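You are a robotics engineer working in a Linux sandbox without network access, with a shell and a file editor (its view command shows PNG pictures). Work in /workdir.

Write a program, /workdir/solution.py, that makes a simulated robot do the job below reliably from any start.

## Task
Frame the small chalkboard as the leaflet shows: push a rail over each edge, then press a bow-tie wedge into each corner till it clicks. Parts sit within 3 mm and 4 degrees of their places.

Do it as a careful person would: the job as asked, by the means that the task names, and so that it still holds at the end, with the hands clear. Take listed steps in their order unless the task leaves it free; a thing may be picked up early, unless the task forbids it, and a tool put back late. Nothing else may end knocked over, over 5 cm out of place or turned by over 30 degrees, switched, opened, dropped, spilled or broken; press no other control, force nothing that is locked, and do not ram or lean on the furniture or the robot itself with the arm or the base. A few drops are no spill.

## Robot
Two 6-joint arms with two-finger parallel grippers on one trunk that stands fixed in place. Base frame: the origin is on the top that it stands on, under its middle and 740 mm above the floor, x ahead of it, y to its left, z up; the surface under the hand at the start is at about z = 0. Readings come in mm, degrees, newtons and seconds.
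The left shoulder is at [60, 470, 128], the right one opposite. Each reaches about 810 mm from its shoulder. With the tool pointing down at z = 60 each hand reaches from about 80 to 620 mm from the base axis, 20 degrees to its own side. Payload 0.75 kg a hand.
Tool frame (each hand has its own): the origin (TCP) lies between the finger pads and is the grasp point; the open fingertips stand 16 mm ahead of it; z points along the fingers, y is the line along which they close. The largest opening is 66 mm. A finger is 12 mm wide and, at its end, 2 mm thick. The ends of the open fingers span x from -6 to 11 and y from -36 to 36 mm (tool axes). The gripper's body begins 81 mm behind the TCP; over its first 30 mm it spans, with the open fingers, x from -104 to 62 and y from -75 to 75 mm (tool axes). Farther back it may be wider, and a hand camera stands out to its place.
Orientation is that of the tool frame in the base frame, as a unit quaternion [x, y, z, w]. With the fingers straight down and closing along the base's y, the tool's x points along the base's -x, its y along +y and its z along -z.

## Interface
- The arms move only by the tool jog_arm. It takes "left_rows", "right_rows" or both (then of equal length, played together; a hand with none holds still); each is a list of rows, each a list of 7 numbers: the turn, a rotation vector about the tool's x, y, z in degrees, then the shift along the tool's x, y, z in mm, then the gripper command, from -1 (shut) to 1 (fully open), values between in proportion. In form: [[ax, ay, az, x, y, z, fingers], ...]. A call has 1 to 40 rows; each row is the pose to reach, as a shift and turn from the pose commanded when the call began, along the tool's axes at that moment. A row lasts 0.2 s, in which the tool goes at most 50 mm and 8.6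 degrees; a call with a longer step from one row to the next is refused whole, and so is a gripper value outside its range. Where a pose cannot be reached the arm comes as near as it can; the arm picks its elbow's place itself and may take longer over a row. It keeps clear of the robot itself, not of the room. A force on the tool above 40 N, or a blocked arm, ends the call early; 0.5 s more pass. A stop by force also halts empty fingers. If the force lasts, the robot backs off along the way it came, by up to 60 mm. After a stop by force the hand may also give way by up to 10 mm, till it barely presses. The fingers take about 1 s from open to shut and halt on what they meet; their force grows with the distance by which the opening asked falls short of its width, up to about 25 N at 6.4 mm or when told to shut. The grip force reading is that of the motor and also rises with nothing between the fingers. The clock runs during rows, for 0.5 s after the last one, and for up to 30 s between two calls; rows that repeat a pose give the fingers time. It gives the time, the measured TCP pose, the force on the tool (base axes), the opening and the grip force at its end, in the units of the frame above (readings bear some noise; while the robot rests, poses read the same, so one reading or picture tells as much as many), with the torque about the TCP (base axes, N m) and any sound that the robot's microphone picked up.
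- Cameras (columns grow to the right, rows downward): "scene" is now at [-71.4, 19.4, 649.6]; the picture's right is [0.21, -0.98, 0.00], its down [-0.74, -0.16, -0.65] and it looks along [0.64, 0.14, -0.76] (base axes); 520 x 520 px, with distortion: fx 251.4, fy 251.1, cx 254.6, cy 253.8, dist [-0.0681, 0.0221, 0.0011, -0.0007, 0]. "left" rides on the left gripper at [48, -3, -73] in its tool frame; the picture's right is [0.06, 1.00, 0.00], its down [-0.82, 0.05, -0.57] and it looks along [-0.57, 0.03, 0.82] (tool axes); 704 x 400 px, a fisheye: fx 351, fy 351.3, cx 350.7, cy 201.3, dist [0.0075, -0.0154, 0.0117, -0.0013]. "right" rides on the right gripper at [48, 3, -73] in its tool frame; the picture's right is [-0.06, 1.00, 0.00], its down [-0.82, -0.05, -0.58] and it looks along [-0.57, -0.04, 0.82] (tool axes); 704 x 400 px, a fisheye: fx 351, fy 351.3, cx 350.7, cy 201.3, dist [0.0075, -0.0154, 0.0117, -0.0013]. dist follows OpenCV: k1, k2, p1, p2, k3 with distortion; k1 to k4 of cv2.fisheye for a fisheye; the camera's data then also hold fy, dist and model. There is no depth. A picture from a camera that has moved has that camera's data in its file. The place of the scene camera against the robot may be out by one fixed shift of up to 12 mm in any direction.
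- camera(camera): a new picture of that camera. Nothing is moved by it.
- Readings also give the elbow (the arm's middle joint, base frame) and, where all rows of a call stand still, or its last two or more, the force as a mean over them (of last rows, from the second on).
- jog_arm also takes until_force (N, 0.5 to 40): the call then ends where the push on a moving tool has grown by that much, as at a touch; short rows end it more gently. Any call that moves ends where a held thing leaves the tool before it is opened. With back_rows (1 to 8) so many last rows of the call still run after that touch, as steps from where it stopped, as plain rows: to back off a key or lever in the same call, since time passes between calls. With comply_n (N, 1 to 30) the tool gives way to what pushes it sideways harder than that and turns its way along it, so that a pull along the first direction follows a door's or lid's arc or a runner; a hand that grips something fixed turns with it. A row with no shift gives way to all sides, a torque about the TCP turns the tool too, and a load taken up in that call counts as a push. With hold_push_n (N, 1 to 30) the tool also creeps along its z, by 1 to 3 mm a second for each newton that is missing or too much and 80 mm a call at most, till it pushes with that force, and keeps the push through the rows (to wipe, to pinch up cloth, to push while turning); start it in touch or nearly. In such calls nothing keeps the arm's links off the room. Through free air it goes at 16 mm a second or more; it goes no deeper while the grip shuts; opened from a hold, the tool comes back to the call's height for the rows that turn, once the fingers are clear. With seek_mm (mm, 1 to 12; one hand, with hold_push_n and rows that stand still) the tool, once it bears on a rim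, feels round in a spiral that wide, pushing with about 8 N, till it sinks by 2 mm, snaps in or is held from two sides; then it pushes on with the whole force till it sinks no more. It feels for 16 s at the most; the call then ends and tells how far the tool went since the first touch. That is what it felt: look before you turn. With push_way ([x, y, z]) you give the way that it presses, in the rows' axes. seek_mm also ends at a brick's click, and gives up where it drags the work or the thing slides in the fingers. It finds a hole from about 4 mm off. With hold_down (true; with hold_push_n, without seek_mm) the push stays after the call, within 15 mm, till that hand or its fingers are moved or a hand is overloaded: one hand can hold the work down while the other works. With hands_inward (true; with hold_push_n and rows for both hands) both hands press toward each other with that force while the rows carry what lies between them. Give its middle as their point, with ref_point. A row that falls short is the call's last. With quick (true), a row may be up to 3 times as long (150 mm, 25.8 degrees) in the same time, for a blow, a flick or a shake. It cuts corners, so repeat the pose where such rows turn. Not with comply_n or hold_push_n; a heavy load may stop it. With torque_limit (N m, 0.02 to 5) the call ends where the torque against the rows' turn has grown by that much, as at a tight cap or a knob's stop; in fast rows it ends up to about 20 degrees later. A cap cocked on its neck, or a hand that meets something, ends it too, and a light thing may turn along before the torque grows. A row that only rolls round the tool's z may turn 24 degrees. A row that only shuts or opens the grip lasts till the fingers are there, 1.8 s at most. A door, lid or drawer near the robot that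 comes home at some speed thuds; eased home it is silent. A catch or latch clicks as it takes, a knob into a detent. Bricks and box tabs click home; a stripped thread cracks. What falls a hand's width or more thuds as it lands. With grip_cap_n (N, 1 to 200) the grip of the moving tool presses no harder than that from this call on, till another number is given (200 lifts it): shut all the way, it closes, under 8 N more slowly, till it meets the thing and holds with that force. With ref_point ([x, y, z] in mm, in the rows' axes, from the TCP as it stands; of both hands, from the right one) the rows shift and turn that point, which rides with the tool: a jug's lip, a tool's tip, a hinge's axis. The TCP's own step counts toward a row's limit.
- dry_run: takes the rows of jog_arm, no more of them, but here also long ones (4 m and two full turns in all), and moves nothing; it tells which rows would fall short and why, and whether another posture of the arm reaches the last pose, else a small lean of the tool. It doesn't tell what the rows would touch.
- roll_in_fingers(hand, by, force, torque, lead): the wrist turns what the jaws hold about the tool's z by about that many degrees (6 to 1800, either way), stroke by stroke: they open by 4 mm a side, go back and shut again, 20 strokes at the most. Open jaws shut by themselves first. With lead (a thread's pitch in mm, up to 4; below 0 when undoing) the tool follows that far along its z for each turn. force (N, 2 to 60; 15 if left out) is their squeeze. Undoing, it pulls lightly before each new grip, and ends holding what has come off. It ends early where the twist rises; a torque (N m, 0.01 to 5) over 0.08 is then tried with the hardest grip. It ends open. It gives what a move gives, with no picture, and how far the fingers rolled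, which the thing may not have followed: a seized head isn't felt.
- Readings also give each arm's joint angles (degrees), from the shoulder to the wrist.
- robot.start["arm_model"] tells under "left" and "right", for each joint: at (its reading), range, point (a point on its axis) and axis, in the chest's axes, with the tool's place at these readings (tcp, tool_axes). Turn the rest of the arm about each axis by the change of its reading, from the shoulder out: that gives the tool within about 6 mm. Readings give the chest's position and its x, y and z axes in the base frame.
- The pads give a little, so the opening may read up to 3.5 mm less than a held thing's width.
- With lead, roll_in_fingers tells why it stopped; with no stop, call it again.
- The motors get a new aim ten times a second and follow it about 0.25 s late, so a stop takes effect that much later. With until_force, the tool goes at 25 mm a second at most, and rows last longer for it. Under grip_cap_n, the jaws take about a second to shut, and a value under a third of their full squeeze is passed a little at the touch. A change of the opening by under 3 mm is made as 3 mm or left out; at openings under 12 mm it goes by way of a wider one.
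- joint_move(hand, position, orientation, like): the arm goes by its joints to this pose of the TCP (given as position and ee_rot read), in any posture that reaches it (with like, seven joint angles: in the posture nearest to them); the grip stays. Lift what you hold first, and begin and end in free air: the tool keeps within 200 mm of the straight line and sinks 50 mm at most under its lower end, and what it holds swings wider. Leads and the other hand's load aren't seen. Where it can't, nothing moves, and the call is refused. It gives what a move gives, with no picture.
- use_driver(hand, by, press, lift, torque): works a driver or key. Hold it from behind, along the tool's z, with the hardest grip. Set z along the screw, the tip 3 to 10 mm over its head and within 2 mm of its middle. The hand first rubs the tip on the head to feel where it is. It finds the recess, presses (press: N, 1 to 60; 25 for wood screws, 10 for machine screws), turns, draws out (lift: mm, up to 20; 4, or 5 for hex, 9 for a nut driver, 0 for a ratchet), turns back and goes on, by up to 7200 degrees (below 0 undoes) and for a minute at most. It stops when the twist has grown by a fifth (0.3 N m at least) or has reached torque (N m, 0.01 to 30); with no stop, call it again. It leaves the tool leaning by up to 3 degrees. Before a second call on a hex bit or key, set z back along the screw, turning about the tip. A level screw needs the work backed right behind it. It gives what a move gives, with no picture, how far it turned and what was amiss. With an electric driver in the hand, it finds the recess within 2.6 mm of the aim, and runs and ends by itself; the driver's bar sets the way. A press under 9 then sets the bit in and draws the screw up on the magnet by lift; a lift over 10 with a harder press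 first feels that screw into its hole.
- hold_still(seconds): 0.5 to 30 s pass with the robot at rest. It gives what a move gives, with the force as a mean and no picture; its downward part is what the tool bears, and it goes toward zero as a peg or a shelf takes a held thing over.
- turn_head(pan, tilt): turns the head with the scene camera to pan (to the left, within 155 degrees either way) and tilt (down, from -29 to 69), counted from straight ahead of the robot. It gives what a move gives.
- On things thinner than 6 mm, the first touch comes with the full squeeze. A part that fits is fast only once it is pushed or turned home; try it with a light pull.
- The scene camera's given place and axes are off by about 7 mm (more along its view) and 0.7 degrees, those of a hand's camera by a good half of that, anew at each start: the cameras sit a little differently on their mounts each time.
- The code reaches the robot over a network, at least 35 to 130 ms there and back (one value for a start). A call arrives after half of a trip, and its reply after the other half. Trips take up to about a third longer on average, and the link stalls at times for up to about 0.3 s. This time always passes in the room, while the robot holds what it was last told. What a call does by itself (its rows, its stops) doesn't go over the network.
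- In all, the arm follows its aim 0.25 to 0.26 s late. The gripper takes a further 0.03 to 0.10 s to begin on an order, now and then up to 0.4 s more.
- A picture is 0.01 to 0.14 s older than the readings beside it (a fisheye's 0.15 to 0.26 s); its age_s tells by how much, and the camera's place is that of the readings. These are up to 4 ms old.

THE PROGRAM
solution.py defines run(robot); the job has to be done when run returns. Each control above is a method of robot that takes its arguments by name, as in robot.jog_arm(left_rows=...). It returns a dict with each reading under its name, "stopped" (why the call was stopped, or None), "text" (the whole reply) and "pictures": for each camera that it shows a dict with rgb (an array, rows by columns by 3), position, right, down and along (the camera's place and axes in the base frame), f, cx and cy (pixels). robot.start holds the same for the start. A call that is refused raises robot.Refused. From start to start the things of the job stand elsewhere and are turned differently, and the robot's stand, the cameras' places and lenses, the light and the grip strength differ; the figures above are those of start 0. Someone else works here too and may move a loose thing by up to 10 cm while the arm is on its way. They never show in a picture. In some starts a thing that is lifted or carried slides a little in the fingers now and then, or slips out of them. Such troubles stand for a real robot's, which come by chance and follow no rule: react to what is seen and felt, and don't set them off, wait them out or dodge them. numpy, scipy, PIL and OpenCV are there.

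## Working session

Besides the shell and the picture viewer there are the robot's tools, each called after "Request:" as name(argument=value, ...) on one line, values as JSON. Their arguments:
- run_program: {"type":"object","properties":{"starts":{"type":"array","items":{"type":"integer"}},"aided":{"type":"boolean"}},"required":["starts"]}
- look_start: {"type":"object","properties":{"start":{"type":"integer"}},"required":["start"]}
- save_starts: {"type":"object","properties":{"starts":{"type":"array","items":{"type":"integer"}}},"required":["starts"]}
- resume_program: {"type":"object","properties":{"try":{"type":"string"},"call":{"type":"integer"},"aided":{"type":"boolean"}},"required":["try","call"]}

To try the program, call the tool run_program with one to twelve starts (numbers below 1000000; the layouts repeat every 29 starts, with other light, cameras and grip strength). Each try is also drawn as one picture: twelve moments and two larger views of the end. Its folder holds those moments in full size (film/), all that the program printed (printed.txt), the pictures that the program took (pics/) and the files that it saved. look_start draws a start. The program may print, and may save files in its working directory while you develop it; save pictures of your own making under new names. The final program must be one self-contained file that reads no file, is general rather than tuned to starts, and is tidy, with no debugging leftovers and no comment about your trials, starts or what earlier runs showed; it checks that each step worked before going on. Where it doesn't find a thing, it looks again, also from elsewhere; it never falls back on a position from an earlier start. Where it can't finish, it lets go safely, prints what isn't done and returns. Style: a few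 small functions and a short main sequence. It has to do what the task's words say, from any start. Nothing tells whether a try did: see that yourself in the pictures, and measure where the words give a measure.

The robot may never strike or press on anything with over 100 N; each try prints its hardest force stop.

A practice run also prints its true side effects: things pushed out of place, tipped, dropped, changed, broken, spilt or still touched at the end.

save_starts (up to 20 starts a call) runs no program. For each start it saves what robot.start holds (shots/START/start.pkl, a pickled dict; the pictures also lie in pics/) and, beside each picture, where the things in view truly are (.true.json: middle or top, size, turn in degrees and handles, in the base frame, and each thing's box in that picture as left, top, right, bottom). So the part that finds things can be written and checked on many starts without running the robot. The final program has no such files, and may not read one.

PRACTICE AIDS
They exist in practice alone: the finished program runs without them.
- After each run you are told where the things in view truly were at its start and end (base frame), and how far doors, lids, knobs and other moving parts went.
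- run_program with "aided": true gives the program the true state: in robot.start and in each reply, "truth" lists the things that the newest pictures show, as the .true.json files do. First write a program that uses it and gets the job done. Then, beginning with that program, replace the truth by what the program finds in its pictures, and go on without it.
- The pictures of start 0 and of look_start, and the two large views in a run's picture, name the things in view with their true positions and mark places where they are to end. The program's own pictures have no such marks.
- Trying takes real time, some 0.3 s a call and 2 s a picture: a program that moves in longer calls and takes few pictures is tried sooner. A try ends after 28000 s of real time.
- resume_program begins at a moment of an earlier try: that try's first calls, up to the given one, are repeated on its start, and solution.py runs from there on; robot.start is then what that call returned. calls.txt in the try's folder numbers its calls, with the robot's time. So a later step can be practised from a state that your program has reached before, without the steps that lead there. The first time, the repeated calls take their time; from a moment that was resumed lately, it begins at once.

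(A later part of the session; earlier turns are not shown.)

Request:
run_program(starts=[45,33,85,29,30,31,32,34])

```text
start 45: the program ran to its end; ended at 2714 s after 1375 calls; force stops 0; side effects: none; picture: runs/060_start45/film.png
truly, at the start (base frame, mm): grooved frame rail middle [360.0, 380.0, 11.0], turned 180.0 degrees; grooved frame rail middle [323.0, -18.0, 11.0], turned 174.0 degrees; grooved frame rail middle [381.0, -121.0, 11.0], turned -10.0 degrees; grooved frame rail middle [380.0, 288.0, 11.0], turned -21.0 degrees; bow-tie wedge middle [203.0, 447.0, 7.0], turned 95.0 degrees; bow-tie wedge middle [424.0, 476.0, 7.0], turned -82.0 degrees; bow-tie wedge middle [296.0, -222.0, 7.0], turned -122.0 degrees; bow-tie wedge middle [566.0, -127.0, 7.0], turned -173.0 degrees; small lettered chalkboard middle [360.0, 125.0, 8.0], turned -90.0 degrees; frame leaflet middle [611.0, 119.0, 133.0], turned -89.0 degrees; pumpkin rib middle [300.0, -349.0, 67.0], turned 90.0 degrees; pumpkin rib middle [365.0, -349.0, 67.0], turned 90.0 degrees; pumpkin rib middle [430.0, -349.0, 67.0], turned 90.0 degrees
truly, at the end (base frame, mm): grooved frame rail middle [369.0, 214.0, 11.0], turned 179.0 degrees; grooved frame rail middle [274.0, 125.0, 11.0], turned -92.0 degrees; grooved frame rail middle [363.0, 30.0, 11.0], turned -1.0 degrees; grooved frame rail middle [458.0, 120.0, 11.0], turned 88.0 degrees; bow-tie wedge middle [453.0, 30.0, 20.0], turned 179.0 degrees; bow-tie wedge middle [273.0, 35.0, 20.0], turned -92.0 degrees; bow-tie wedge middle [279.0, 215.0, 20.0], turned -2.0 degrees; bow-tie wedge middle [459.0, 210.0, 20.0], turned -92.0 degrees; pumpkin rib middle [300.0, -349.0, 67.0], turned 90.0 degrees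; pumpkin rib middle [365.0, -349.0, 67.0], turned 90.0 degrees; pumpkin rib middle [430.0, -349.0, 67.0], turned 90.0 degrees; slotted oak stand middle [365.0, -535.0, 64.0], turned -90.0 degrees; lantern roof middle [285.0, 672.0, 34.0], turned -88.0 degrees; carrying ring middle [150.0, 730.0, 24.0], turned -60.0 degrees; grooved corner post middle [310.0, 800.0, 70.0], turned 0.0 degrees; grooved corner post middle [380.0, 800.0, 70.0], turned 90.0 degrees
The chalkboard is framed.
cpu 83.252437528 calls 1375 pics 186

start 33: the program ran to its end; ended at 1118 s after 624 calls; force stops 0; side effects: none; picture: runs/060_start33/film.png
truly, at the start (base frame, mm): grooved frame rail middle [431.0, 413.0, 11.0], turned 163.0 degrees; grooved frame rail middle [362.0, -36.0, 11.0], turned -9.0 degrees; grooved frame rail middle [372.0, -115.0, 11.0], turned -5.0 degrees; grooved frame rail middle [346.0, 277.0, 11.0], turned -164.0 degrees; bow-tie wedge middle [278.0, 420.0, 7.0], turned 173.0 degrees; bow-tie wedge middle [336.0, 510.0, 7.0], turned 1.0 degrees; bow-tie wedge middle [399.0, -222.0, 7.0], turned 59.0 degrees; bow-tie wedge middle [174.0, -145.0, 7.0], turned 5.0 degrees; small lettered chalkboard middle [360.0, 125.0, 8.0], turned -90.0 degrees; frame leaflet middle [600.0, 25.0, 133.0], turned -89.0 degrees; pumpkin rib middle [300.0, -349.0, 67.0], turned 90.0 degrees; pumpkin rib middle [365.0, -349.0, 67.0], turned 90.0 degrees; pumpkin rib middle [430.0, -349.0, 67.0], turned 90.0 degrees
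truly, at the end (base frame, mm): grooved frame rail middle [361.0, 218.0, 11.0], turned -180.0 degrees; grooved frame rail middle [362.0, 33.0, 11.0], turned 0.0 degrees; grooved frame rail middle [454.0, 126.0, 11.0], turned 90.0 degrees; grooved frame rail middle [269.0, 126.0, 11.0], turned -89.0 degrees; bow-tie wedge middle [272.0, 36.0, 20.0], turned 90.0 degrees; bow-tie wedge middle [452.0, 36.0, 20.0], turned -180.0 degrees; bow-tie wedge middle [271.0, 216.0, 20.0], turned -180.0 degrees; bow-tie wedge middle [451.0, 216.0, 20.0], turned 90.0 degrees; pumpkin rib middle [300.0, -349.0, 67.0], turned 90.0 degrees; pumpkin rib middle [365.0, -349.0, 67.0], turned 90.0 degrees; pumpkin rib middle [430.0, -349.0, 67.0], turned 90.0 degrees; slotted oak stand middle [365.0, -535.0, 64.0], turned -90.0 degrees; lantern roof middle [285.0, 672.0, 34.0], turned -88.0 degrees; carrying ring middle [150.0, 730.0, 24.0], turned -60.0 degrees; grooved corner post middle [310.0, 800.0, 70.0], turned 0.0 degrees; grooved corner post middle [380.0, 800.0, 70.0], turned 90.0 degrees
The chalkboard is framed.
cpu 39.828920542 calls 624 pics 99

start 85: the program ran to its end; ended at 1837 s after 990 calls; force stops 0; side effects: none; picture: runs/060_start85/film.png
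truly, at the start (base frame, mm): grooved frame rail middle [313.0, 454.0, 11.0], turned 170.0 degrees; grooved frame rail middle [225.0, -17.0, 11.0], turned 10.0 degrees; grooved frame rail middle [425.0, -160.0, 11.0], turned 4.0 degrees; grooved frame rail middle [370.0, 354.0, 11.0], turned -173.0 degrees; bow-tie wedge middle [395.0, 529.0, 7.0], turned -3.0 degrees; bow-tie wedge middle [349.0, 272.0, 7.0], turned -153.0 degrees; bow-tie wedge middle [568.0, -222.0, 7.0], turned 13.0 degrees; bow-tie wedge middle [405.0, -45.0, 7.0], turned 141.0 degrees; small lettered chalkboard middle [360.0, 125.0, 8.0], turned -90.0 degrees; pumpkin rib middle [365.0, -349.0, 67.0], turned 90.0 degrees; frame leaflet middle [616.0, 110.0, 133.0], turned -91.0 degrees; pumpkin rib middle [300.0, -349.0, 67.0], turned 90.0 degrees; pumpkin rib middle [430.0, -349.0, 67.0], turned 90.0 degrees
truly, at the end (base frame, mm): grooved frame rail middle [363.0, 220.0, 11.0], turned 179.0 degrees; grooved frame rail middle [270.0, 129.0, 11.0], turned -91.0 degrees; grooved frame rail middle [361.0, 36.0, 11.0], turned -1.0 degrees; grooved frame rail middle [454.0, 126.0, 11.0], turned 89.0 degrees; bow-tie wedge middle [271.0, 39.0, 20.0], turned -91.0 degrees; bow-tie wedge middle [451.0, 36.0, 20.0], turned -1.0 degrees; bow-tie wedge middle [273.0, 220.0, 20.0], turned -1.0 degrees; bow-tie wedge middle [453.0, 216.0, 20.0], turned -91.0 degrees; pumpkin rib middle [300.0, -349.0, 67.0], turned 90.0 degrees; pumpkin rib middle [365.0, -349.0, 67.0], turned 90.0 degrees; pumpkin rib middle [430.0, -349.0, 67.0], turned 90.0 degrees; slotted oak stand middle [365.0, -535.0, 64.0], turned -90.0 degrees; lantern roof middle [285.0, 672.0, 34.0], turned -88.0 degrees; carrying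 ring middle [150.0, 730.0, 24.0], turned -60.0 degrees; grooved corner post middle [310.0, 800.0, 70.0], turned 0.0 degrees; grooved corner post middle [380.0, 800.0, 70.0], turned 90.0 degrees
The chalkboard is framed.
cpu 53.976251884 calls 990 pics 127

start 29: the program ran to its end; ended at 1210 s after 682 calls; force stops 0; side effects: none; picture: runs/060_start29/film.png
truly, at the start (base frame, mm): grooved frame rail middle [298.0, 423.0, 11.0], turned 96.0 degrees; grooved frame rail middle [296.0, -28.0, 11.0], turned 172.0 degrees; grooved frame rail middle [292.0, -134.0, 11.0], turned 3.0 degrees; grooved frame rail middle [245.0, 272.0, 11.0], turned -3.0 degrees; bow-tie wedge middle [491.0, 461.0, 7.0], turned 8.0 degrees; bow-tie wedge middle [444.0, 324.0, 7.0], turned 124.0 degrees; bow-tie wedge middle [229.0, -227.0, 7.0], turned -60.0 degrees; bow-tie wedge middle [399.0, -242.0, 7.0], turned -50.0 degrees; small lettered chalkboard middle [360.0, 125.0, 8.0], turned -90.0 degrees; pumpkin rib middle [365.0, -349.0, 67.0], turned 90.0 degrees; pumpkin rib middle [300.0, -349.0, 67.0], turned 90.0 degrees; pumpkin rib middle [430.0, -349.0, 67.0], turned 90.0 degrees; frame leaflet middle [605.0, 202.0, 133.0], turned -93.0 degrees; lantern roof middle [285.0, 672.0, 34.0], turned -88.0 degrees
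truly, at the end (base frame, mm): grooved frame rail middle [364.0, 217.0, 11.0], turned 179.0 degrees; grooved frame rail middle [271.0, 126.0, 11.0], turned -91.0 degrees; grooved frame rail middle [362.0, 33.0, 11.0], turned -1.0 degrees; grooved frame rail middle [455.0, 124.0, 11.0], turned 89.0 degrees; bow-tie wedge middle [452.0, 34.0, 20.0], turned -1.0 degrees; bow-tie wedge middle [272.0, 36.0, 20.0], turned -91.0 degrees; bow-tie wedge middle [454.0, 214.0, 20.0], turned -91.0 degrees; bow-tie wedge middle [274.0, 216.0, 20.0], turned 179.0 degrees; pumpkin rib middle [300.0, -349.0, 67.0], turned 90.0 degrees; pumpkin rib middle [365.0, -349.0, 67.0], turned 90.0 degrees; pumpkin rib middle [430.0, -349.0, 67.0], turned 90.0 degrees; slotted oak stand middle [365.0, -535.0, 64.0], turned -90.0 degrees; lantern roof middle [285.0, 672.0, 34.0], turned -88.0 degrees; carrying ring middle [150.0, 730.0, 24.0], turned -60.0 degrees; grooved corner post middle [310.0, 800.0, 70.0], turned 0.0 degrees; grooved corner post middle [380.0, 800.0, 70.0], turned 90.0 degrees
The chalkboard is framed.
cpu 41.959464419 calls 682 pics 101

start 30: the program ran to its end; ended at 1046 s after 566 calls; force stops 0; side effects: none; picture: runs/060_start30/film.png
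truly, at the start (base frame, mm): grooved frame rail middle [368.0, 389.0, 11.0], turned 2.0 degrees; grooved frame rail middle [349.0, -31.0, 11.0], turned 23.0 degrees; grooved frame rail middle [522.0, -236.0, 11.0], turned -177.0 degrees; grooved frame rail middle [314.0, 313.0, 11.0], turned -170.0 degrees; bow-tie wedge middle [388.0, 475.0, 7.0], turned 108.0 degrees; bow-tie wedge middle [588.0, 485.0, 7.0], turned 20.0 degrees; bow-tie wedge middle [183.0, -221.0, 7.0], turned 93.0 degrees; bow-tie wedge middle [370.0, -202.0, 7.0], turned -111.0 degrees; small lettered chalkboard middle [360.0, 125.0, 8.0], turned -90.0 degrees; pumpkin rib middle [365.0, -349.0, 67.0], turned 90.0 degrees; pumpkin rib middle [300.0, -349.0, 67.0], turned 90.0 degrees; pumpkin rib middle [430.0, -349.0, 67.0], turned 90.0 degrees; frame leaflet middle [609.0, 154.0, 133.0], turned -91.0 degrees
truly, at the end (base frame, mm): grooved frame rail middle [364.0, 220.0, 11.0], turned 179.0 degrees; grooved frame rail middle [362.0, 35.0, 11.0], turned -1.0 degrees; grooved frame rail middle [271.0, 129.0, 11.0], turned -91.0 degrees; grooved frame rail middle [455.0, 126.0, 11.0], turned 89.0 degrees; bow-tie wedge middle [272.0, 39.0, 20.0], turned -91.0 degrees; bow-tie wedge middle [452.0, 36.0, 20.0], turned -1.0 degrees; bow-tie wedge middle [274.0, 219.0, 20.0], turned 179.0 degrees; bow-tie wedge middle [454.0, 216.0, 20.0], turned -91.0 degrees; pumpkin rib middle [300.0, -349.0, 67.0], turned 90.0 degrees; pumpkin rib middle [365.0, -349.0, 67.0], turned 90.0 degrees; pumpkin rib middle [430.0, -349.0, 67.0], turned 90.0 degrees; slotted oak stand middle [365.0, -535.0, 64.0], turned -90.0 degrees; lantern roof middle [285.0, 672.0, 34.0], turned -88.0 degrees; carrying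 ring middle [150.0, 730.0, 24.0], turned -60.0 degrees; grooved corner post middle [310.0, 800.0, 70.0], turned 0.0 degrees; grooved corner post middle [380.0, 800.0, 70.0], turned 90.0 degrees
The chalkboard is framed.
cpu 36.484481568 calls 566 pics 80

start 31: the program ran to its end; ended at 1131 s after 604 calls; force stops 0; side effects: none; picture: runs/060_start31/film.png
truly, at the start (base frame, mm): grooved frame rail middle [286.0, 368.0, 11.0], turned 180.0 degrees; grooved frame rail middle [194.0, -61.0, 11.0], turned -3.0 degrees; grooved frame rail middle [208.0, -151.0, 11.0], turned 1.0 degrees; grooved frame rail middle [260.0, 310.0, 11.0], turned 180.0 degrees; bow-tie wedge middle [358.0, 429.0, 7.0], turned -5.0 degrees; bow-tie wedge middle [222.0, 251.0, 7.0], turned -136.0 degrees; bow-tie wedge middle [270.0, -272.0, 7.0], turned -18.0 degrees; bow-tie wedge middle [381.0, -248.0, 7.0], turned 147.0 degrees; frame leaflet middle [498.0, 75.0, 133.0], turned -95.0 degrees; small lettered chalkboard middle [260.0, 125.0, 8.0], turned -90.0 degrees; pumpkin rib middle [330.0, -349.0, 67.0], turned 90.0 degrees; pumpkin rib middle [265.0, -349.0, 67.0], turned 90.0 degrees; pumpkin rib middle [200.0, -349.0, 67.0], turned 90.0 degrees
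truly, at the end (base frame, mm): grooved frame rail middle [259.0, 217.0, 11.0], turned -180.0 degrees; grooved frame rail middle [260.0, 33.0, 11.0], turned 0.0 degrees; grooved frame rail middle [168.0, 125.0, 11.0], turned -90.0 degrees; grooved frame rail middle [352.0, 125.0, 11.0], turned 90.0 degrees; bow-tie wedge middle [170.0, 35.0, 20.0], turned -90.0 degrees; bow-tie wedge middle [350.0, 35.0, 20.0], turned 0.0 degrees; bow-tie wedge middle [169.0, 215.0, 20.0], turned -179.0 degrees; bow-tie wedge middle [349.0, 215.0, 20.0], turned -90.0 degrees; pumpkin rib middle [265.0, -349.0, 67.0], turned 90.0 degrees; pumpkin rib middle [200.0, -349.0, 67.0], turned 90.0 degrees; pumpkin rib middle [330.0, -349.0, 67.0], turned 90.0 degrees; slotted oak stand middle [265.0, -535.0, 64.0], turned -90.0 degrees; lantern roof middle [185.0, 672.0, 34.0], turned -88.0 degrees; pumpkin leaflet middle [519.0, -535.0, 133.0], turned -90.0 degrees; grooved corner post middle [280.0, 800.0, 70.0], turned 90.0 degrees; grooved corner post middle [210.0, 800.0, 70.0], turned 0.0 degrees
The chalkboard is framed.
cpu 44.690776025 calls 604 pics 92

start 32: the program ran to its end; ended at 1029 s after 600 calls; force stops 0; side effects: none; picture: runs/060_start32/film.png
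truly, at the start (base frame, mm): grooved frame rail middle [323.0, 427.0, 11.0], turned 176.0 degrees; grooved frame rail middle [277.0, -23.0, 11.0], turned -13.0 degrees; grooved frame rail middle [409.0, -160.0, 11.0], turned 161.0 degrees; grooved frame rail middle [210.0, 320.0, 11.0], turned -175.0 degrees; bow-tie wedge middle [202.0, 545.0, 7.0], turned -5.0 degrees; bow-tie wedge middle [325.0, 490.0, 7.0], turned 12.0 degrees; bow-tie wedge middle [190.0, 126.0, 7.0], turned 161.0 degrees; bow-tie wedge middle [415.0, 60.0, 7.0], turned 48.0 degrees; slotted oak stand middle [315.0, -485.0, 64.0], turned -90.0 degrees; pumpkin leaflet middle [569.0, -485.0, 133.0], turned -90.0 degrees; pumpkin rib middle [380.0, -299.0, 67.0], turned 90.0 degrees; pumpkin rib middle [315.0, -299.0, 67.0], turned 90.0 degrees; pumpkin rib middle [250.0, -299.0, 67.0], turned 90.0 degrees; lantern roof middle [235.0, 722.0, 34.0], turned -88.0 degrees; frame leaflet middle [559.0, 192.0, 133.0], turned -89.0 degrees; small lettered chalkboard middle [310.0, 175.0, 8.0], turned -90.0 degrees
truly, at the end (base frame, mm): grooved frame rail middle [310.0, 268.0, 11.0], turned -180.0 degrees; grooved frame rail middle [402.0, 176.0, 11.0], turned 90.0 degrees; grooved frame rail middle [309.0, 83.0, 11.0], turned 0.0 degrees; grooved frame rail middle [217.0, 175.0, 11.0], turned -90.0 degrees; bow-tie wedge middle [399.0, 86.0, 20.0], turned -180.0 degrees; bow-tie wedge middle [219.0, 85.0, 20.0], turned -90.0 degrees; bow-tie wedge middle [400.0, 266.0, 20.0], turned 90.0 degrees; bow-tie wedge middle [220.0, 266.0, 20.0], turned 180.0 degrees; pumpkin rib middle [250.0, -299.0, 67.0], turned 90.0 degrees; pumpkin rib middle [315.0, -299.0, 67.0], turned 90.0 degrees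; pumpkin rib middle [380.0, -299.0, 67.0], turned 90.0 degrees; slotted oak stand middle [315.0, -485.0, 64.0], turned -90.0 degrees; lantern roof middle [235.0, 722.0, 34.0], turned -88.0 degrees; pumpkin leaflet middle [569.0, -485.0, 133.0], turned -90.0 degrees; small lettered chalkboard middle [310.0, 176.0, 8.0], turned -90.0 degrees; grooved corner post middle [260.0, 850.0, 70.0], turned 0.0 degrees
The chalkboard is framed.
cpu 38.80364429 calls 600 pics 88

start 34: the program ran to its end; ended at 1168 s after 700 calls; force stops 0; side effects: none; picture: runs/060_start34/film.png
truly, at the start (base frame, mm): grooved frame rail middle [284.0, 459.0, 11.0], turned -162.0 degrees; grooved frame rail middle [221.0, 10.0, 11.0], turned 160.0 degrees; grooved frame rail middle [325.0, -97.0, 11.0], turned -1.0 degrees; grooved frame rail middle [341.0, 347.0, 11.0], turned -9.0 degrees; bow-tie wedge middle [368.0, 586.0, 7.0], turned -20.0 degrees; bow-tie wedge middle [511.0, 538.0, 7.0], turned 156.0 degrees; bow-tie wedge middle [256.0, -181.0, 7.0], turned 47.0 degrees; bow-tie wedge middle [532.0, -133.0, 7.0], turned -122.0 degrees; slotted oak stand middle [365.0, -485.0, 64.0], turned -90.0 degrees; pumpkin rib middle [365.0, -299.0, 67.0], turned 90.0 degrees; pumpkin rib middle [430.0, -299.0, 67.0], turned 90.0 degrees; pumpkin rib middle [300.0, -299.0, 67.0], turned 90.0 degrees; pumpkin leaflet middle [619.0, -485.0, 133.0], turned -90.0 degrees; lantern roof middle [285.0, 722.0, 34.0], turned -88.0 degrees; frame leaflet middle [599.0, 245.0, 133.0], turned -94.0 degrees; small lettered chalkboard middle [360.0, 175.0, 8.0], turned -90.0 degrees
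truly, at the end (base frame, mm): grooved frame rail middle [362.0, 270.0, 11.0], turned 179.0 degrees; grooved frame rail middle [362.0, 85.0, 11.0], turned 0.0 degrees; grooved frame rail middle [270.0, 178.0, 11.0], turned -90.0 degrees; grooved frame rail middle [454.0, 177.0, 11.0], turned 90.0 degrees; bow-tie wedge middle [271.0, 88.0, 20.0], turned -90.0 degrees; bow-tie wedge middle [452.0, 87.0, 20.0], turned -1.0 degrees; bow-tie wedge middle [272.0, 268.0, 20.0], turned 180.0 degrees; bow-tie wedge middle [452.0, 267.0, 20.0], turned -90.0 degrees; pumpkin rib middle [300.0, -299.0, 67.0], turned 90.0 degrees; pumpkin rib middle [365.0, -299.0, 67.0], turned 90.0 degrees; pumpkin rib middle [430.0, -299.0, 67.0], turned 90.0 degrees; slotted oak stand middle [365.0, -485.0, 64.0], turned -90.0 degrees; lantern roof middle [285.0, 722.0, 34.0], turned -88.0 degrees; carrying ring middle [150.0, 780.0, 24.0], turned -60.0 degrees; pumpkin leaflet middle [619.0, -485.0, 133.0], turned -90.0 degrees; small lettered chalkboard middle [362.0, 177.0, 8.0], turned -90.0 degrees
The chalkboard is framed.
cpu 42.451668852 calls 700 pics 106
```

```bash
cd /workdir; python dev/sum.py 60
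```

```text
== 060_start29 The chalkboard is framed. | cpu 41.959464419 calls 682 pics 101
  24 r270: det ste | 85 r0: R ste | 154 r90: ste | 207 r180: ste 
  255 w270: (-0.9 -0.8) slid2 (-0.8 -0.8) sink5.5 snapF14 
  323 w0: (-1.5 -1.8) ste (-0.6 -0.8) slid3 (-0.8 -0.9) sink3.5ssss snapF17 
  445 w90: (-5.7 -0.1) ste (-0.3 -0.0) det R slid2 slid2 slid3 (-0.5 -0.1) sink5.5 snapF25 
  564 w180: (-1.4 2.1) ste (-0.0 0.2) det R slid2 (-0.0 0.2) sink4.2s snapF20
== 060_start30 The chalkboard is framed. | cpu 36.484481568 calls 566 pics 80
  24 r270: R ste | 82 r0: R ste | 130 r90: slid4 ste | 176 r180: slid5 ste 
  219 w270: (0.1 -1.0) ste (0.4 0.5) slid2 slid3 (0.4 0.4) sink4.5 snapF15 
  305 w0: (0.1 -0.9) det slid3 (-0.1 -0.8) sink5.1 snapF10 
  376 w90: (0.0 -0.3) det R slid2 (-0.1 -0.3) sink4.0s snapF23 
  470 w180: (-0.7 -0.3) det R slid2 slid2 (-0.5 -0.3) sink3.1s snapF20
== 060_start31 The chalkboard is framed. | cpu 44.690776025 calls 604 pics 92
  24 r270: [46 look a part is not where it was] 
  48 r270: R ste | 93 r0: R ste | 137 r90: ste | 201 r180: det slid2 ste 
  273 w270: (-1.3 -0.6) slid2 (-1.3 -0.7) sink4.1s snapF10 
  341 w0: (-0.1 -0.3) slid2 (-0.1 -0.3) sink4.1s snapF11 
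  403 w90: (-0.0 -1.0) ste (-0.2 -0.1) det det R slid2 (-0.2 -0.1) sink3.8 snapF8 
  511 w180: (-0.0 -0.2) det det R slid3 slid2 (0.3 -0.1) sink3.4 snapF23
== 060_start32 The chalkboard is framed. | cpu 38.80364429 calls 600 pics 88
  24 r270: det slid2 ste | 86 r0: det slid2 R slid5 slid3 ste | 164 r90: ste | 210 r180: ste 
  254 w270: (-1.0 -0.4) slid2 (-1.0 -0.5) sink4.9s snapF22 
  314 w0: (-0.5 -1.6) ste (-0.5 -0.1) det slid2 (-0.4 -0.1) sink5.0 snapF14 
  416 w90: (-0.9 0.2) (-1.0 0.1) sink-0.8ss (-0.8 -0.1) sink2.9s snapF12 
  506 w180: (-0.9 -1.1) ste (-0.5 -0.3) (-0.5 -0.3) sink3.2s snapF20
== 060_start33 The chalkboard is framed. | cpu 39.828920542 calls 624 pics 99
  22 r270: ste | 73 r0: ste | 123 r90: det R ste | 211 r180: ste 
  259 w270: (-0.9 -1.3) ste (0.1 -0.5) slid3 (0.0 -0.5) sink4.7 snapF15 
  341 w0: (-0.7 -1.8) ste (0.0 -1.4) ste (-0.4 -0.4) det slid3 (-0.6 -0.4) sink4.7s snapF8 
  458 w90: (-1.3 -0.3) slid3 slid2 (-1.3 -0.3) sink4.9 snapF9 
  529 w180: (-0.3 -0.8) det R slid3 (-0.3 -0.8) sink4.2 snapF16
== 060_start34 The chalkboard is framed. | cpu 42.451668852 calls 700 pics 106
  24 r270: R ste | 84 r0: slid3 ste | 148 r90: det ste | 208 r180: ste 
  256 w270: (-0.1 -2.2) ste (-0.2 0.2) slid3 slid3 (-0.1 0.2) sink4.6 snapF24 
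  341 w0: (-0.8 -1.6) ste (-1.1 -1.7) ste (-0.4 -0.1) slid3 slid4 (0.3 -0.2) sink4.2 snapF17 
  450 w90: (-0.6 -1.2) ste (-0.9 -0.4) det det R slid3 (-0.9 -0.4) sink4.5s snapF18 
  565 w180: (-0.4 -0.8) det det R slid3 slid3 slid3 (-0.3 -0.9) sink0.3sss (-0.1 -0.7) sink4.2ss snapF18
== 060_start45 The chalkboard is framed. | cpu 83.252437528 calls 1375 pics 186
  24 r270: ste | 69 r0: R ste | 129 r90: ste | 181 r180: slid5 ste 
  225 w270: (0.0 -1.8) ste (-0.4 -0.4) [264 look a part is not where it was] 
  266 w270: (-0.6 -0.3) det [291 look a part is not where it was] loc lay loc 
  330 w270: (-0.5 -0.4) slid3 #350 stopped in row 16 (left hand): the held thing left the tool;; [350 carry a part slipped out of the fingers] loc lay loc lay R loc lay R loc 
  442 w270: (-0.4 -0.3) slid3 #463 stopped in row 40 (left hand): the held thing left the tool;; [463 carry a part slipped out of the fingers] loc lay loc 
  504 w270: (-0.2 -0.3) slid2 (-0.0 -0.4) sink-4.5 slid3 (-0.8 -0.1) sink4.4 snapF23 
  610 w0: (-0.7 -2.1) ste (-0.6 -1.8) ste (-0.5 -1.0) ste (-0.4 -1.4) ste (-0.4 0.1) sink3.0 snapF13 
  750 w90: (-0.9 -1.5) ste (-1.3 -0.4) det R slid2 slid4 (-1.2 -0.4) sink1.1ssss [869 look a part is not where it was] 
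  872 w90: [916 fit_wedge a wedge did not click] loc lay loc 
  956 w90: (-1.6 -0.1) [972 grasp the fingers met something beside a part] 
  974 w90: (-1.8 -0.1) slid2 slid4 (-1.2 0.0) sink0.7ss (-1.8 0.2) sink1.6ss [1099 fit_wedge a wedge did not click] loc lay loc 
  1138 w90: (-2.7 0.1) ste (-0.2 -0.9) slid2 (-0.4 -0.8) sink0.5sss (0.5 -0.3) sink4.5 snapF19 
  1247 w180: (-5.1 2.3) ste (-1.4 -1.4) ste (-0.2 0.1) det R slid2 (0.0 0.0) sink2.8 snapF13
== 060_start85 The chalkboard is framed. | cpu 53.976251884 calls 990 pics 127
  24 r270: ste | 76 r0: R ste | 152 r90: slid2 ste | 201 r180: det slid3 slid2 ste 
  273 w270: (-1.1 -1.9) ste (-0.4 0.3) det slid3 (-0.4 0.4) sink-1.5ssss (-0.3 0.3) sink-1.5s (-1.0 0.7) sink-2.0s (-1.1 0.7) sink-3.4 (-1.3 0.9) sink-2.6 [484 insert a wedge does not go into its socket] #488 stopped in row 8 (left hand): the force on the tool changed ; loc 
  503 w270: (-1.6 1.0) ste (-0.7 -1.2) ste (-0.2 -0.6) [564 grasp the fingers missed a part] 
  567 w270: (-0.2 -0.5) slid4 (-0.3 -0.6) sink-0.8s (-0.2 -0.8) sink3.5 snapF14 
  666 w0: (-0.3 0.9) (-0.3 0.9) sink6.9 snapF18 
  731 w90: (-1.6 -0.5) slid4 (-1.4 -0.8) sink2.9 snapF14 
  805 w180: (-0.7 -0.4) det det R (-0.7 -0.4) sink1.3s [880 look a part is not where it was] loc lay loc 
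  920 w180: (-1.2 -0.8) slid2 (-1.2 -0.7) sink4.0s snapF10
```

View /workdir/runs/060_start45/film.png

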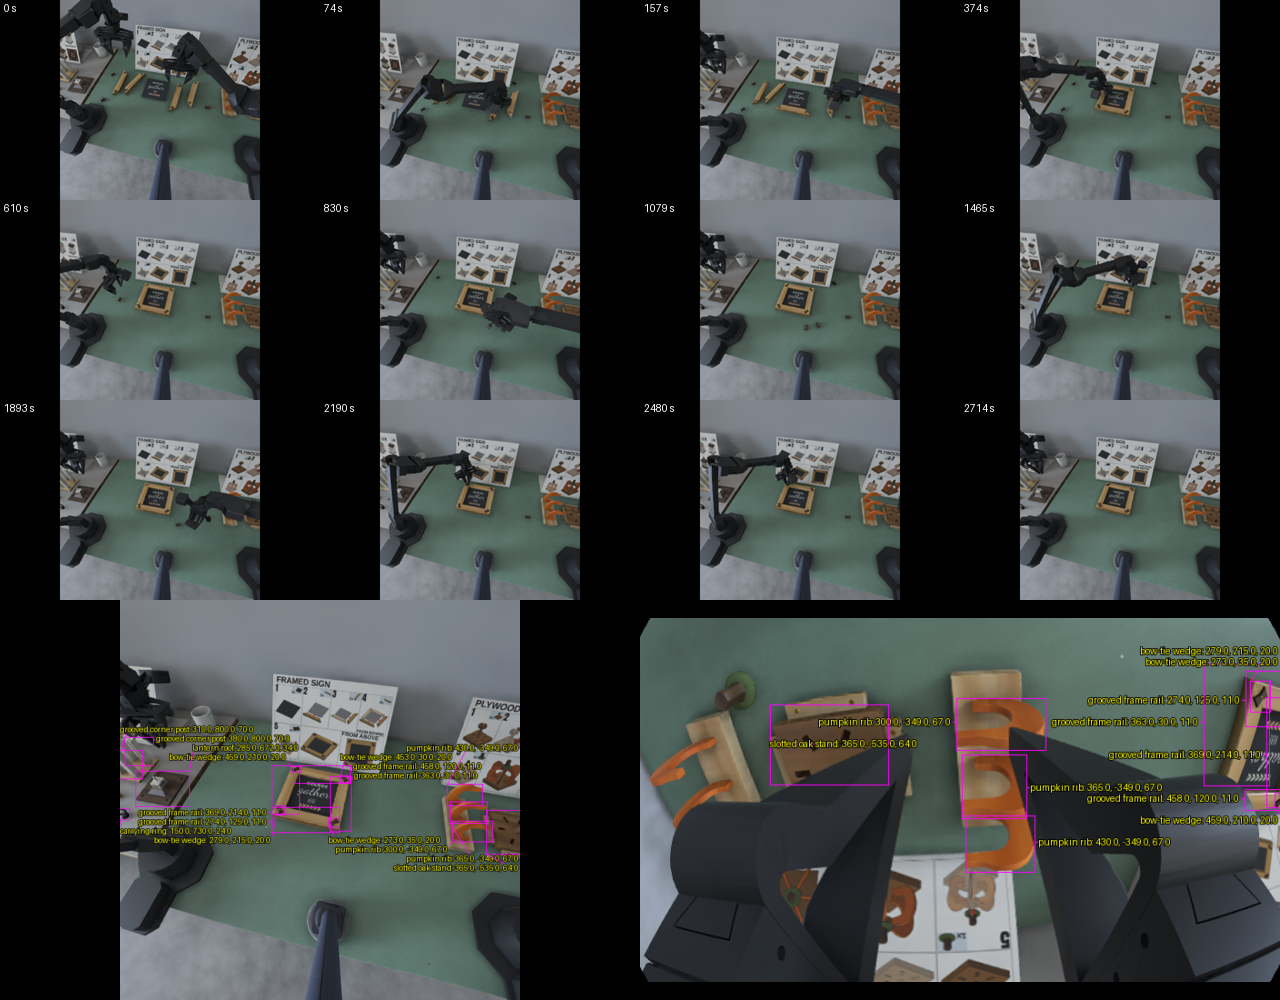

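```bash
cd /workdir; awk '$1>=273 && $1<=670' runs/060_start85/trace.txt | grep -v "measure True" | cut -c1-260 | head -150
```

```text
273       -> True 0.2s
273  SNAP 273
273  fit_wedge  270
273    close_corner  270
278         gaps [-1.09 -1.86  0.43] [0.04 0.14 0.19] [-2.62 -0.58 -0.26] [-2.45  0.14 -0.36] share 1.00
278      steer  R[277.9  128.52 -89.81] 58 
280        . move True z 80.4 miss [-0.09  0.22 -2.07] [ 0.09 -0.23 -0.16] F [-0.2 -1.6 -1. ]
281        look left R[277.9  128.52 -89.81]
282         -> True 0.2s
282        grasp left [277.95  66.3   30.4 ] y-90l0s0 36
283          . move True z 50.4 miss [ 0.96 -0.79 -0.3 ] [ 0.01 -0.44  0.31] F [ 2.2 -2.5  0.6]
284          . move True z 30.4 miss [-0.51  0.44  0.02] [ 0.24 -0.19  0.13] F [ 0.9 -1.7  2.2]
290        . nudge [ 3.77  0.69 -0.42] got [3.78 1.34 0.72] -0.33 lead [-0.09 -0.36 -0.58] F [-3.   2.9  0.1]
294        . move True z 80.0 miss [ 0.84  0.37 -1.16] [0.41 0.07 0.22] F [ 2.3 -3.5  1.1]
294        look left R[280.   128.24 -90.08]
295         -> True 0.2s
299         gaps [-0.44  0.31  0.3 ] [-0.77  0.22 -0.26] [-2.64 -0.18  0.09] [-0.   -1.51 -0.13] share 1.00
299    survey 
302      board 0.55 [9. 3.] 0.3
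302     -> B[372.82 128.4   -0.25] R[280.54 129.17 -90.17] R[372.34  35.9   -0.47] R[465.39 127.55  89.79] R[371.75 221.77 179.7 ] W[199.63 -11.38 120.01] W[417. -40.  12.] W[408. 539.  48.] W[ 585. -217.   48.] 0.7s
302    fetch  W[408. 539.  48.] ([282.32  38.9  -45.32] [282.32  38.9  134.68]) 16 (left)
302      easiest <26> W[408. 539.  48.] 16 14
302       -> None 0.0s
302      detours  W[408. 539.  48.] ([282.32  38.9  -45.32] [282.32  38.9  134.68]) 16
302       -> <24> 0.0s
302      easiest <50> W[408. 539.  48.] 16 150
304       -> (left [-7.72 -7.72 20.  ]y-135l-30s0 [294 372   0]) 0.0s
306      look left W[408. 539.  48.]
307       -> True 0.2s
307      grasp left [402.53 524.85  20.  ] y-93l-30s0 23 13
308        . move True z 40.0 miss [-1.03 -3.88 -1.93] [-0.38  0.1   0.05] F [-2.3  0.2 -0.4]
309        . move True z 40.0 miss [-0.35 -1.35 -0.92] [-0.22  0.1   0.06] F [0.7 0.  0.4]
310        . move True z 20.0 miss [ 0.16 -1.55  0.  ] [-0.51 -0.14  0.06] F [ 1.  -1.4  2. ]
314      set_down left [284.87 363.08  20.21] y-135l-29s0
315        . move True z 47.2 miss [ 0.81  0.08 -1.83] [ 0.37 -0.08 -0.31] F [-0.5  0.6 -1.7]
316        . move True z 19.2 miss [1.66 0.3  1.3 ] [ 0.03 -0.28 -0.17] F [-2.3 -2.6 11.7]
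316        release left
318      look left W[295.79 372.28  -0.17]
319        measure False [0.41 0.15] W[295.79 372.28  -0.17] jit 0.17 0.06
319       -> False 0.4s
319      easiest <28> W[302.32 374.57  30.08] 16 14
321       -> (left [ 0.   4.  22.4]y90l0s0 [282.32  38.9  -45.32]) 0.0s
324      look left W[302.32 374.57  30.08]
325       -> True 0.2s
325      grasp left [299.67 378.88  22.4 ] y120l0s0 28 3
326        . move True z 42.4 miss [ 0.01  0.71 -0.51] [ 0.16  0.24 -0.25] F [-0.3 -0.9 -2. ]
327        . move True z 22.4 miss [ 0.16 -0.86  0.27] [0.02 0.05 0.24] F [0.9 0.  3. ]
331      load [0.9 0.5] [-0.82  0.01  3.11  0.02 -0.29 -0.03] w 26.7
331    insert left 270 [282.32  38.9  -45.32]
331      carry left [282.32  38.9  -45.32] 22
333        load [1.   0.97] [-0.09 -0.05  0.3   0.03 -0.5  -0.04] w 26.7
333         gaps [-0.44  0.37  0.22] [-0.27  0.16 -0.05] [-2.45 -0.06 -0.12] [ 0.19 -1.09 -0.04] share 1.00
334      . move True z 55.7 miss [ 1.58  0.14 -0.1 ] [ 0.33 -0.26  0.02] F [ 1.1 -3.  -0.9]
334      sink left [ 1.94 -0.06 23.77] [282.7  39.6  20.6]
336        . lined up 2 [-0.1 -0.2 32.4]
340        . lined up 3 [-0.1 0.3 30.3]
345        . lined up 3 [0.5 -0.1 27.4]
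357        . bow [0.5 -0.0 27.1] F1 [0.2 0.4 25.6] F1 [0.1 0.4 25.2] F1 [0.1 0.8 22.9] F1 [0.0 0.8 22.9] F5 s[0.3 0.2 23.0] F8 [0.3 0.1 23.0] F5 s[0.9 -1.0 22.5] F7 [0.8 -1.1 22.4] F10 s[0.7 -1.3 22.2] F10 [0.6 -1.4 22.2] F8 s[0.4 -1.1 22.0] F9 n 15
358       -> -1.50 0.1s
359      . move True z 95.8 miss [ 1.39  0.44 -2.21] [0.22 0.08 0.05] F [ 0.7 -3.3  0.7]
359      carry left [282.7   39.6  -45.23] 22
361        load [1. 1.] [-0.13 -0.06 -0.11  0.04 -5.65 -0.05] w 26.7
361         gaps [-0.33  0.3  -0.46] [0.01 0.29 0.34] [-2.5  -0.22 -0.32] [ 0.74 -2.19  0.43] share 1.00
362      . move True z 55.0 miss [ 1.48 -0.54  0.91] [-0.03 -0.12 -0.09] F [ 1.1 -0.6 -0.1]
362      sink left [ 1.31 -0.06 23.29] [282.82  39.45  20.6 ]
363        . lined up 1 [-0.1 -0.2 33.1]
368        . lined up 1 [-0.1 0.1 26.1]
376        . bow [-0.2 -0.2 33.0] F2 [-0.2 -0.2 31.8] F3 [-0.4 0.1 29.4] F0 [-0.6 0.3 28.8] F1 [-0.1 0.3 25.8] F2 [0.5 0.4 25.4] F1 [0.1 0.3 23.2] F2 [0.1 0.3 23.1] F6 [0.1 0.3 23.1] F4 [0.1 0.2 23.1] F6 [0.1 0.0 22.8] F8 s[0.3 -1.2 22.1] F11 n 12
377       -> -1.53 0.1s
378      . move True z 94.9 miss [ 0.98  0.49 -0.18] [-0.1  -0.06  0.01] F [ 2.2 -3.9  0.9]
378      carry left [282.82  39.45 -45.34] 22
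380        load [0.93 0.91] [-0.12 -0.04 -0.64  0.02 -2.58 -0.03] w 26.7
380         gaps [-1.02  0.65  0.2 ] [-1.79 -1.04  0.06] [-2.75 -0.56 -0.32] [-0.57 -1.6   0.07] share 1.00
381      . move True z 53.8 miss [-0.89 -0.87  1.32] [-0.14 -0.09 -0.03] F [-0.6 -0.2 -0.4]
381      sink left [ 1.13 -0.03 22.15] [283.13  39.14  20.6 ]
389        . lined up 8 [0.3 -0.1 35.2]
395        . lined up 5 [-0.3 0.1 32.1]
408        . bow [-0.4 -0.0 31.4] F0 [-0.5 -0.1 30.1] F3 [-0.4 0.1 28.0] F1 [-0.5 0.0 26.1] F2 [-0.3 0.0 23.7] F2 [-0.3 -0.0 23.3] F4 [-0.3 -0.1 23.3] F6 [-0.2 -0.2 23.3] F7 [-0.2 -0.3 23.3] F9 [-0.3 -0.6 23.1] F10 [-0.3 -0.7 22.9] F10 s[-0.5 -1.6 22.6] F11 n 
409       -> -2.04 0.1s
410      . move True z 94.0 miss [-0.04 -0.81 -1.55] [0.22 0.09 0.03] F [ 1.7 -2.7 -0.4]
410      carry left [283.13  39.14 -45.36] 22
412        load [0.9  0.75] [-0.07 -0.03 -0.91  0.02 -2.53 -0.03] w 26.7
412         gaps [-1.07  0.68  0.49] [-1.62 -1.38 -0.1 ] [-2.59 -0.07 -0.34] [-0.75 -1.06 -0.05] share 1.00
413      . move True z 52.2 miss [-0.45  0.92  0.11] [ 0.01 -0.11 -0.09] F [ 0.7 -1.4 -0.7]
413      sink left [ 0.97 -0.01 20.79] [281.74  38.2   20.6 ]
418        . lined up 5 [0.2 0.0 33.5]
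425        . lined up 6 [0.0 -0.1 32.3]
431        . lined up 5 [-0.3 -0.2 30.1]
439        . lined up 7 [0.0 0.0 28.6]
444        . lined up 4 [0.2 -0.1 27.3]
452        . bow [0.8 -0.2 33.4] F1 [0.6 -0.3 31.7] F-0 [-0.2 -0.4 30.0] F1 [0.6 -0.6 28.5] F1 [0.2 -0.1 27.2] F1 [0.4 -0.3 26.9] F2 [0.5 -0.3 26.7] F2 [0.0 0.2 24.2] F1 [0.0 0.1 24.2] F6 [0.0 0.0 24.2] F4 [0.0 0.0 24.1] F9 [0.0 -0.2 24.0] F10 n 12
453       -> -3.37 0.2s
454      . move True z 93.5 miss [ 0.62 -0.3  -0.38] [-0.06 -0.17 -0.09] F [-0.1 -0.2 -1.1]
454      carry left [281.74  38.2  -45.4 ] 22
456        load [0.85 0.75] [-0.3  -0.05  0.53  0.01 -0.86 -0.02] w 26.7
456         gaps [-1.33  0.86  0.64] [-2.16 -2.04 -0.19] [-2.61 -0.06 -0.35] [-1.06 -1.13 -0.11] share 1.00
457      . move True z 52.0 miss [-1.49  1.15  0.25] [ 0.08  0.23 -0.14] F [-1.8  1.7 -1.6]
457      sink left [ 0.78 -0.03 20.72] [282.35  38.32  20.6 ]
461        . lined up 4 [0.1 -0.4 35.3]
464        . lined up 2 [0.1 -0.2 34.7]
468        . lined up 2 [0.2 -0.2 30.3]
471        . lined up 1 [-0.3 0.3 28.9]
473        . lined up 1 [0.3 0.1 26.9]
482        . bow [0.3 -0.3 30.2] F0 [0.5 -0.5 30.0] F1 [-0.2 0.4 28.5] F2 [0.4 0.2 26.7] F1 [0.3 0.3 25.8] F1 [0.5 0.0 24.0] F4 [0.5 -0.0 24.1] F5 [0.6 -0.1 24.1] F7 [0.6 -0.4 24.0] F10 [0.6 -0.8 23.4] F10 [0.6 -0.9 23.4] F10 [0.6 -1.2 23.2] F13 n 15
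483       -> -2.59 0.1s
484      . move True z 92.3 miss [2.25 1.51 1.62] [0.22 0.11 0.17] F [-1.6  3.5 -1.7]
484      !! insert Trouble('a wedge does not go into its socket')
484    !! fit_wedge Trouble('a wedge does not go into its socket')
484  let_go right
484  let_go left
486    set_down left [299.34 376.28  20.72] y120l0s0
487      . move True z 47.7 miss [-0.32 -1.52 -1.32] [-0.54  0.16  0.03] F [ 1.  -0.3 -0.4]
488        # stopped in row 8 (left hand): the force on the tool changed by as much as was asked; the commanded pose now lies on the row's line, as far along as the tool got []
488      . move False z 19.7 miss [-1.1  -1.63  2.33] [-0.17 -0.05 -0.  ] F [-1.6  0.1  4. ]
488      release left
492  recover 
492    locate left W[298.66 373.94  30.23]
499      measure False [0. 0.] B[373.31 128.65  -0.23] jit 0.01 0.01
503     -> ([[0.84, -0.52, -0.13], [0.53, 0.85, 0.06], [0.08, -0.12, 0.99]], array([298.95, 376.39,  -1.99])) 2.1s
503  fit_wedge  270
503    close_corner  270
508         gaps [-1.56  0.96  0.07] [-1.66 -2.75  0.3 ] [-2.58 -0.32 -0.23] [-1.37 -3.1  -0.14] share 1.00
508      steer  R[373.28  34.66  -0.22] -58 
510        . move True z 80.4 miss [1.99 2.   1.28] [ 0.25 -0.17  0.07] F [-2.8  5.7 -2.2]
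511        look left R[373.28  34.66  -0.22]
512         -> True 0.2s
512        grasp left [319.21  35.17  30.4 ] y-0l0s0 36
513          . move True z 50.4 miss [ 2.08 -1.61 -1.63] [ 0.09 -0.18  0.16] F [ 2.  -6.3  0.7]
514          . move True z 50.4 miss [ 1.48 -0.12 -1.51] [-0.02 -0.18  0.16] F [ 2.5 -3.8  0.4]
515          . move True z 30.4 miss [ 0.03 -0.91  1.85] [-0.02 -0.29  0.15] F [ 0.3 -1.6  2.7]
516          . move True z 30.4 miss [0.72 0.3  0.66] [-0.02 -0.29  0.14] F [ 0.3 -2.4  2. ]
522        . nudge [0.03 0.94 0.6 ] got [0.35 0.46 0.39] 0.69 lead [-0.04 -0.39  0.32] F [-0.4  0.8  0.6]
526        . move True z 81.6 miss [0.25 1.7  0.03] [ 0.12 -0.12  0.03] F [ 1.4 -2.4  1.1]
526        look left R[373.09  36.68  -0.19]
527         -> True 0.2s
531         gaps [-0.66 -1.23 -0.25] [0.45 1.8  0.03] [-2.12 -0.96  0.33] [-0.15 -0.96 -0.11] share 1.00
531      steer  R[372.72  38.17  -0.04] -58 
533        . move True z 80.4 miss [1.16 0.12 0.62] [-0.01  0.05 -0.03] F [-0.9  0.8 -1.8]
534        look left R[372.72  38.17  -0.04]
535         -> True 0.3s
535        grasp left [318.63  38.41  30.4 ] y-0l0s0 36
536          . move True z 50.4 miss [-0.02 -0.06  1.47] [-0.13 -0.29 -0.04] F [ 1.  -0.4  0. ]
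537          . move True z 30.4 miss [ 0.43 -1.08 -0.11] [-0.02 -0.17 -0.05] F [ 1.  -2.3  1.9]
543        . nudge [-0.01  0.74 -0.27] got [-0.61  0.9   0.3 ] -0.34 lead [-0.16 -0.1  -0.2 ] F [-2.4  2.3 -0.4]
547        . move True z 82.5 miss [-0.29 -0.45 -2.6 ] [ 0.23 -0.    0.15] F [ 1.3 -1.5 -0.9]
547        look left R[371.72  37.3   -0.29]
548         -> True 0.2s
552         gaps [-0.24 -0.55 -0.16] [-0.24  1.64  0.12] [-2.2  -0.97  0.35] [-0.78 -1.44 -0.31] share 1.00
552    survey 
555      board 0.56 [9. 3.] 0.2
```

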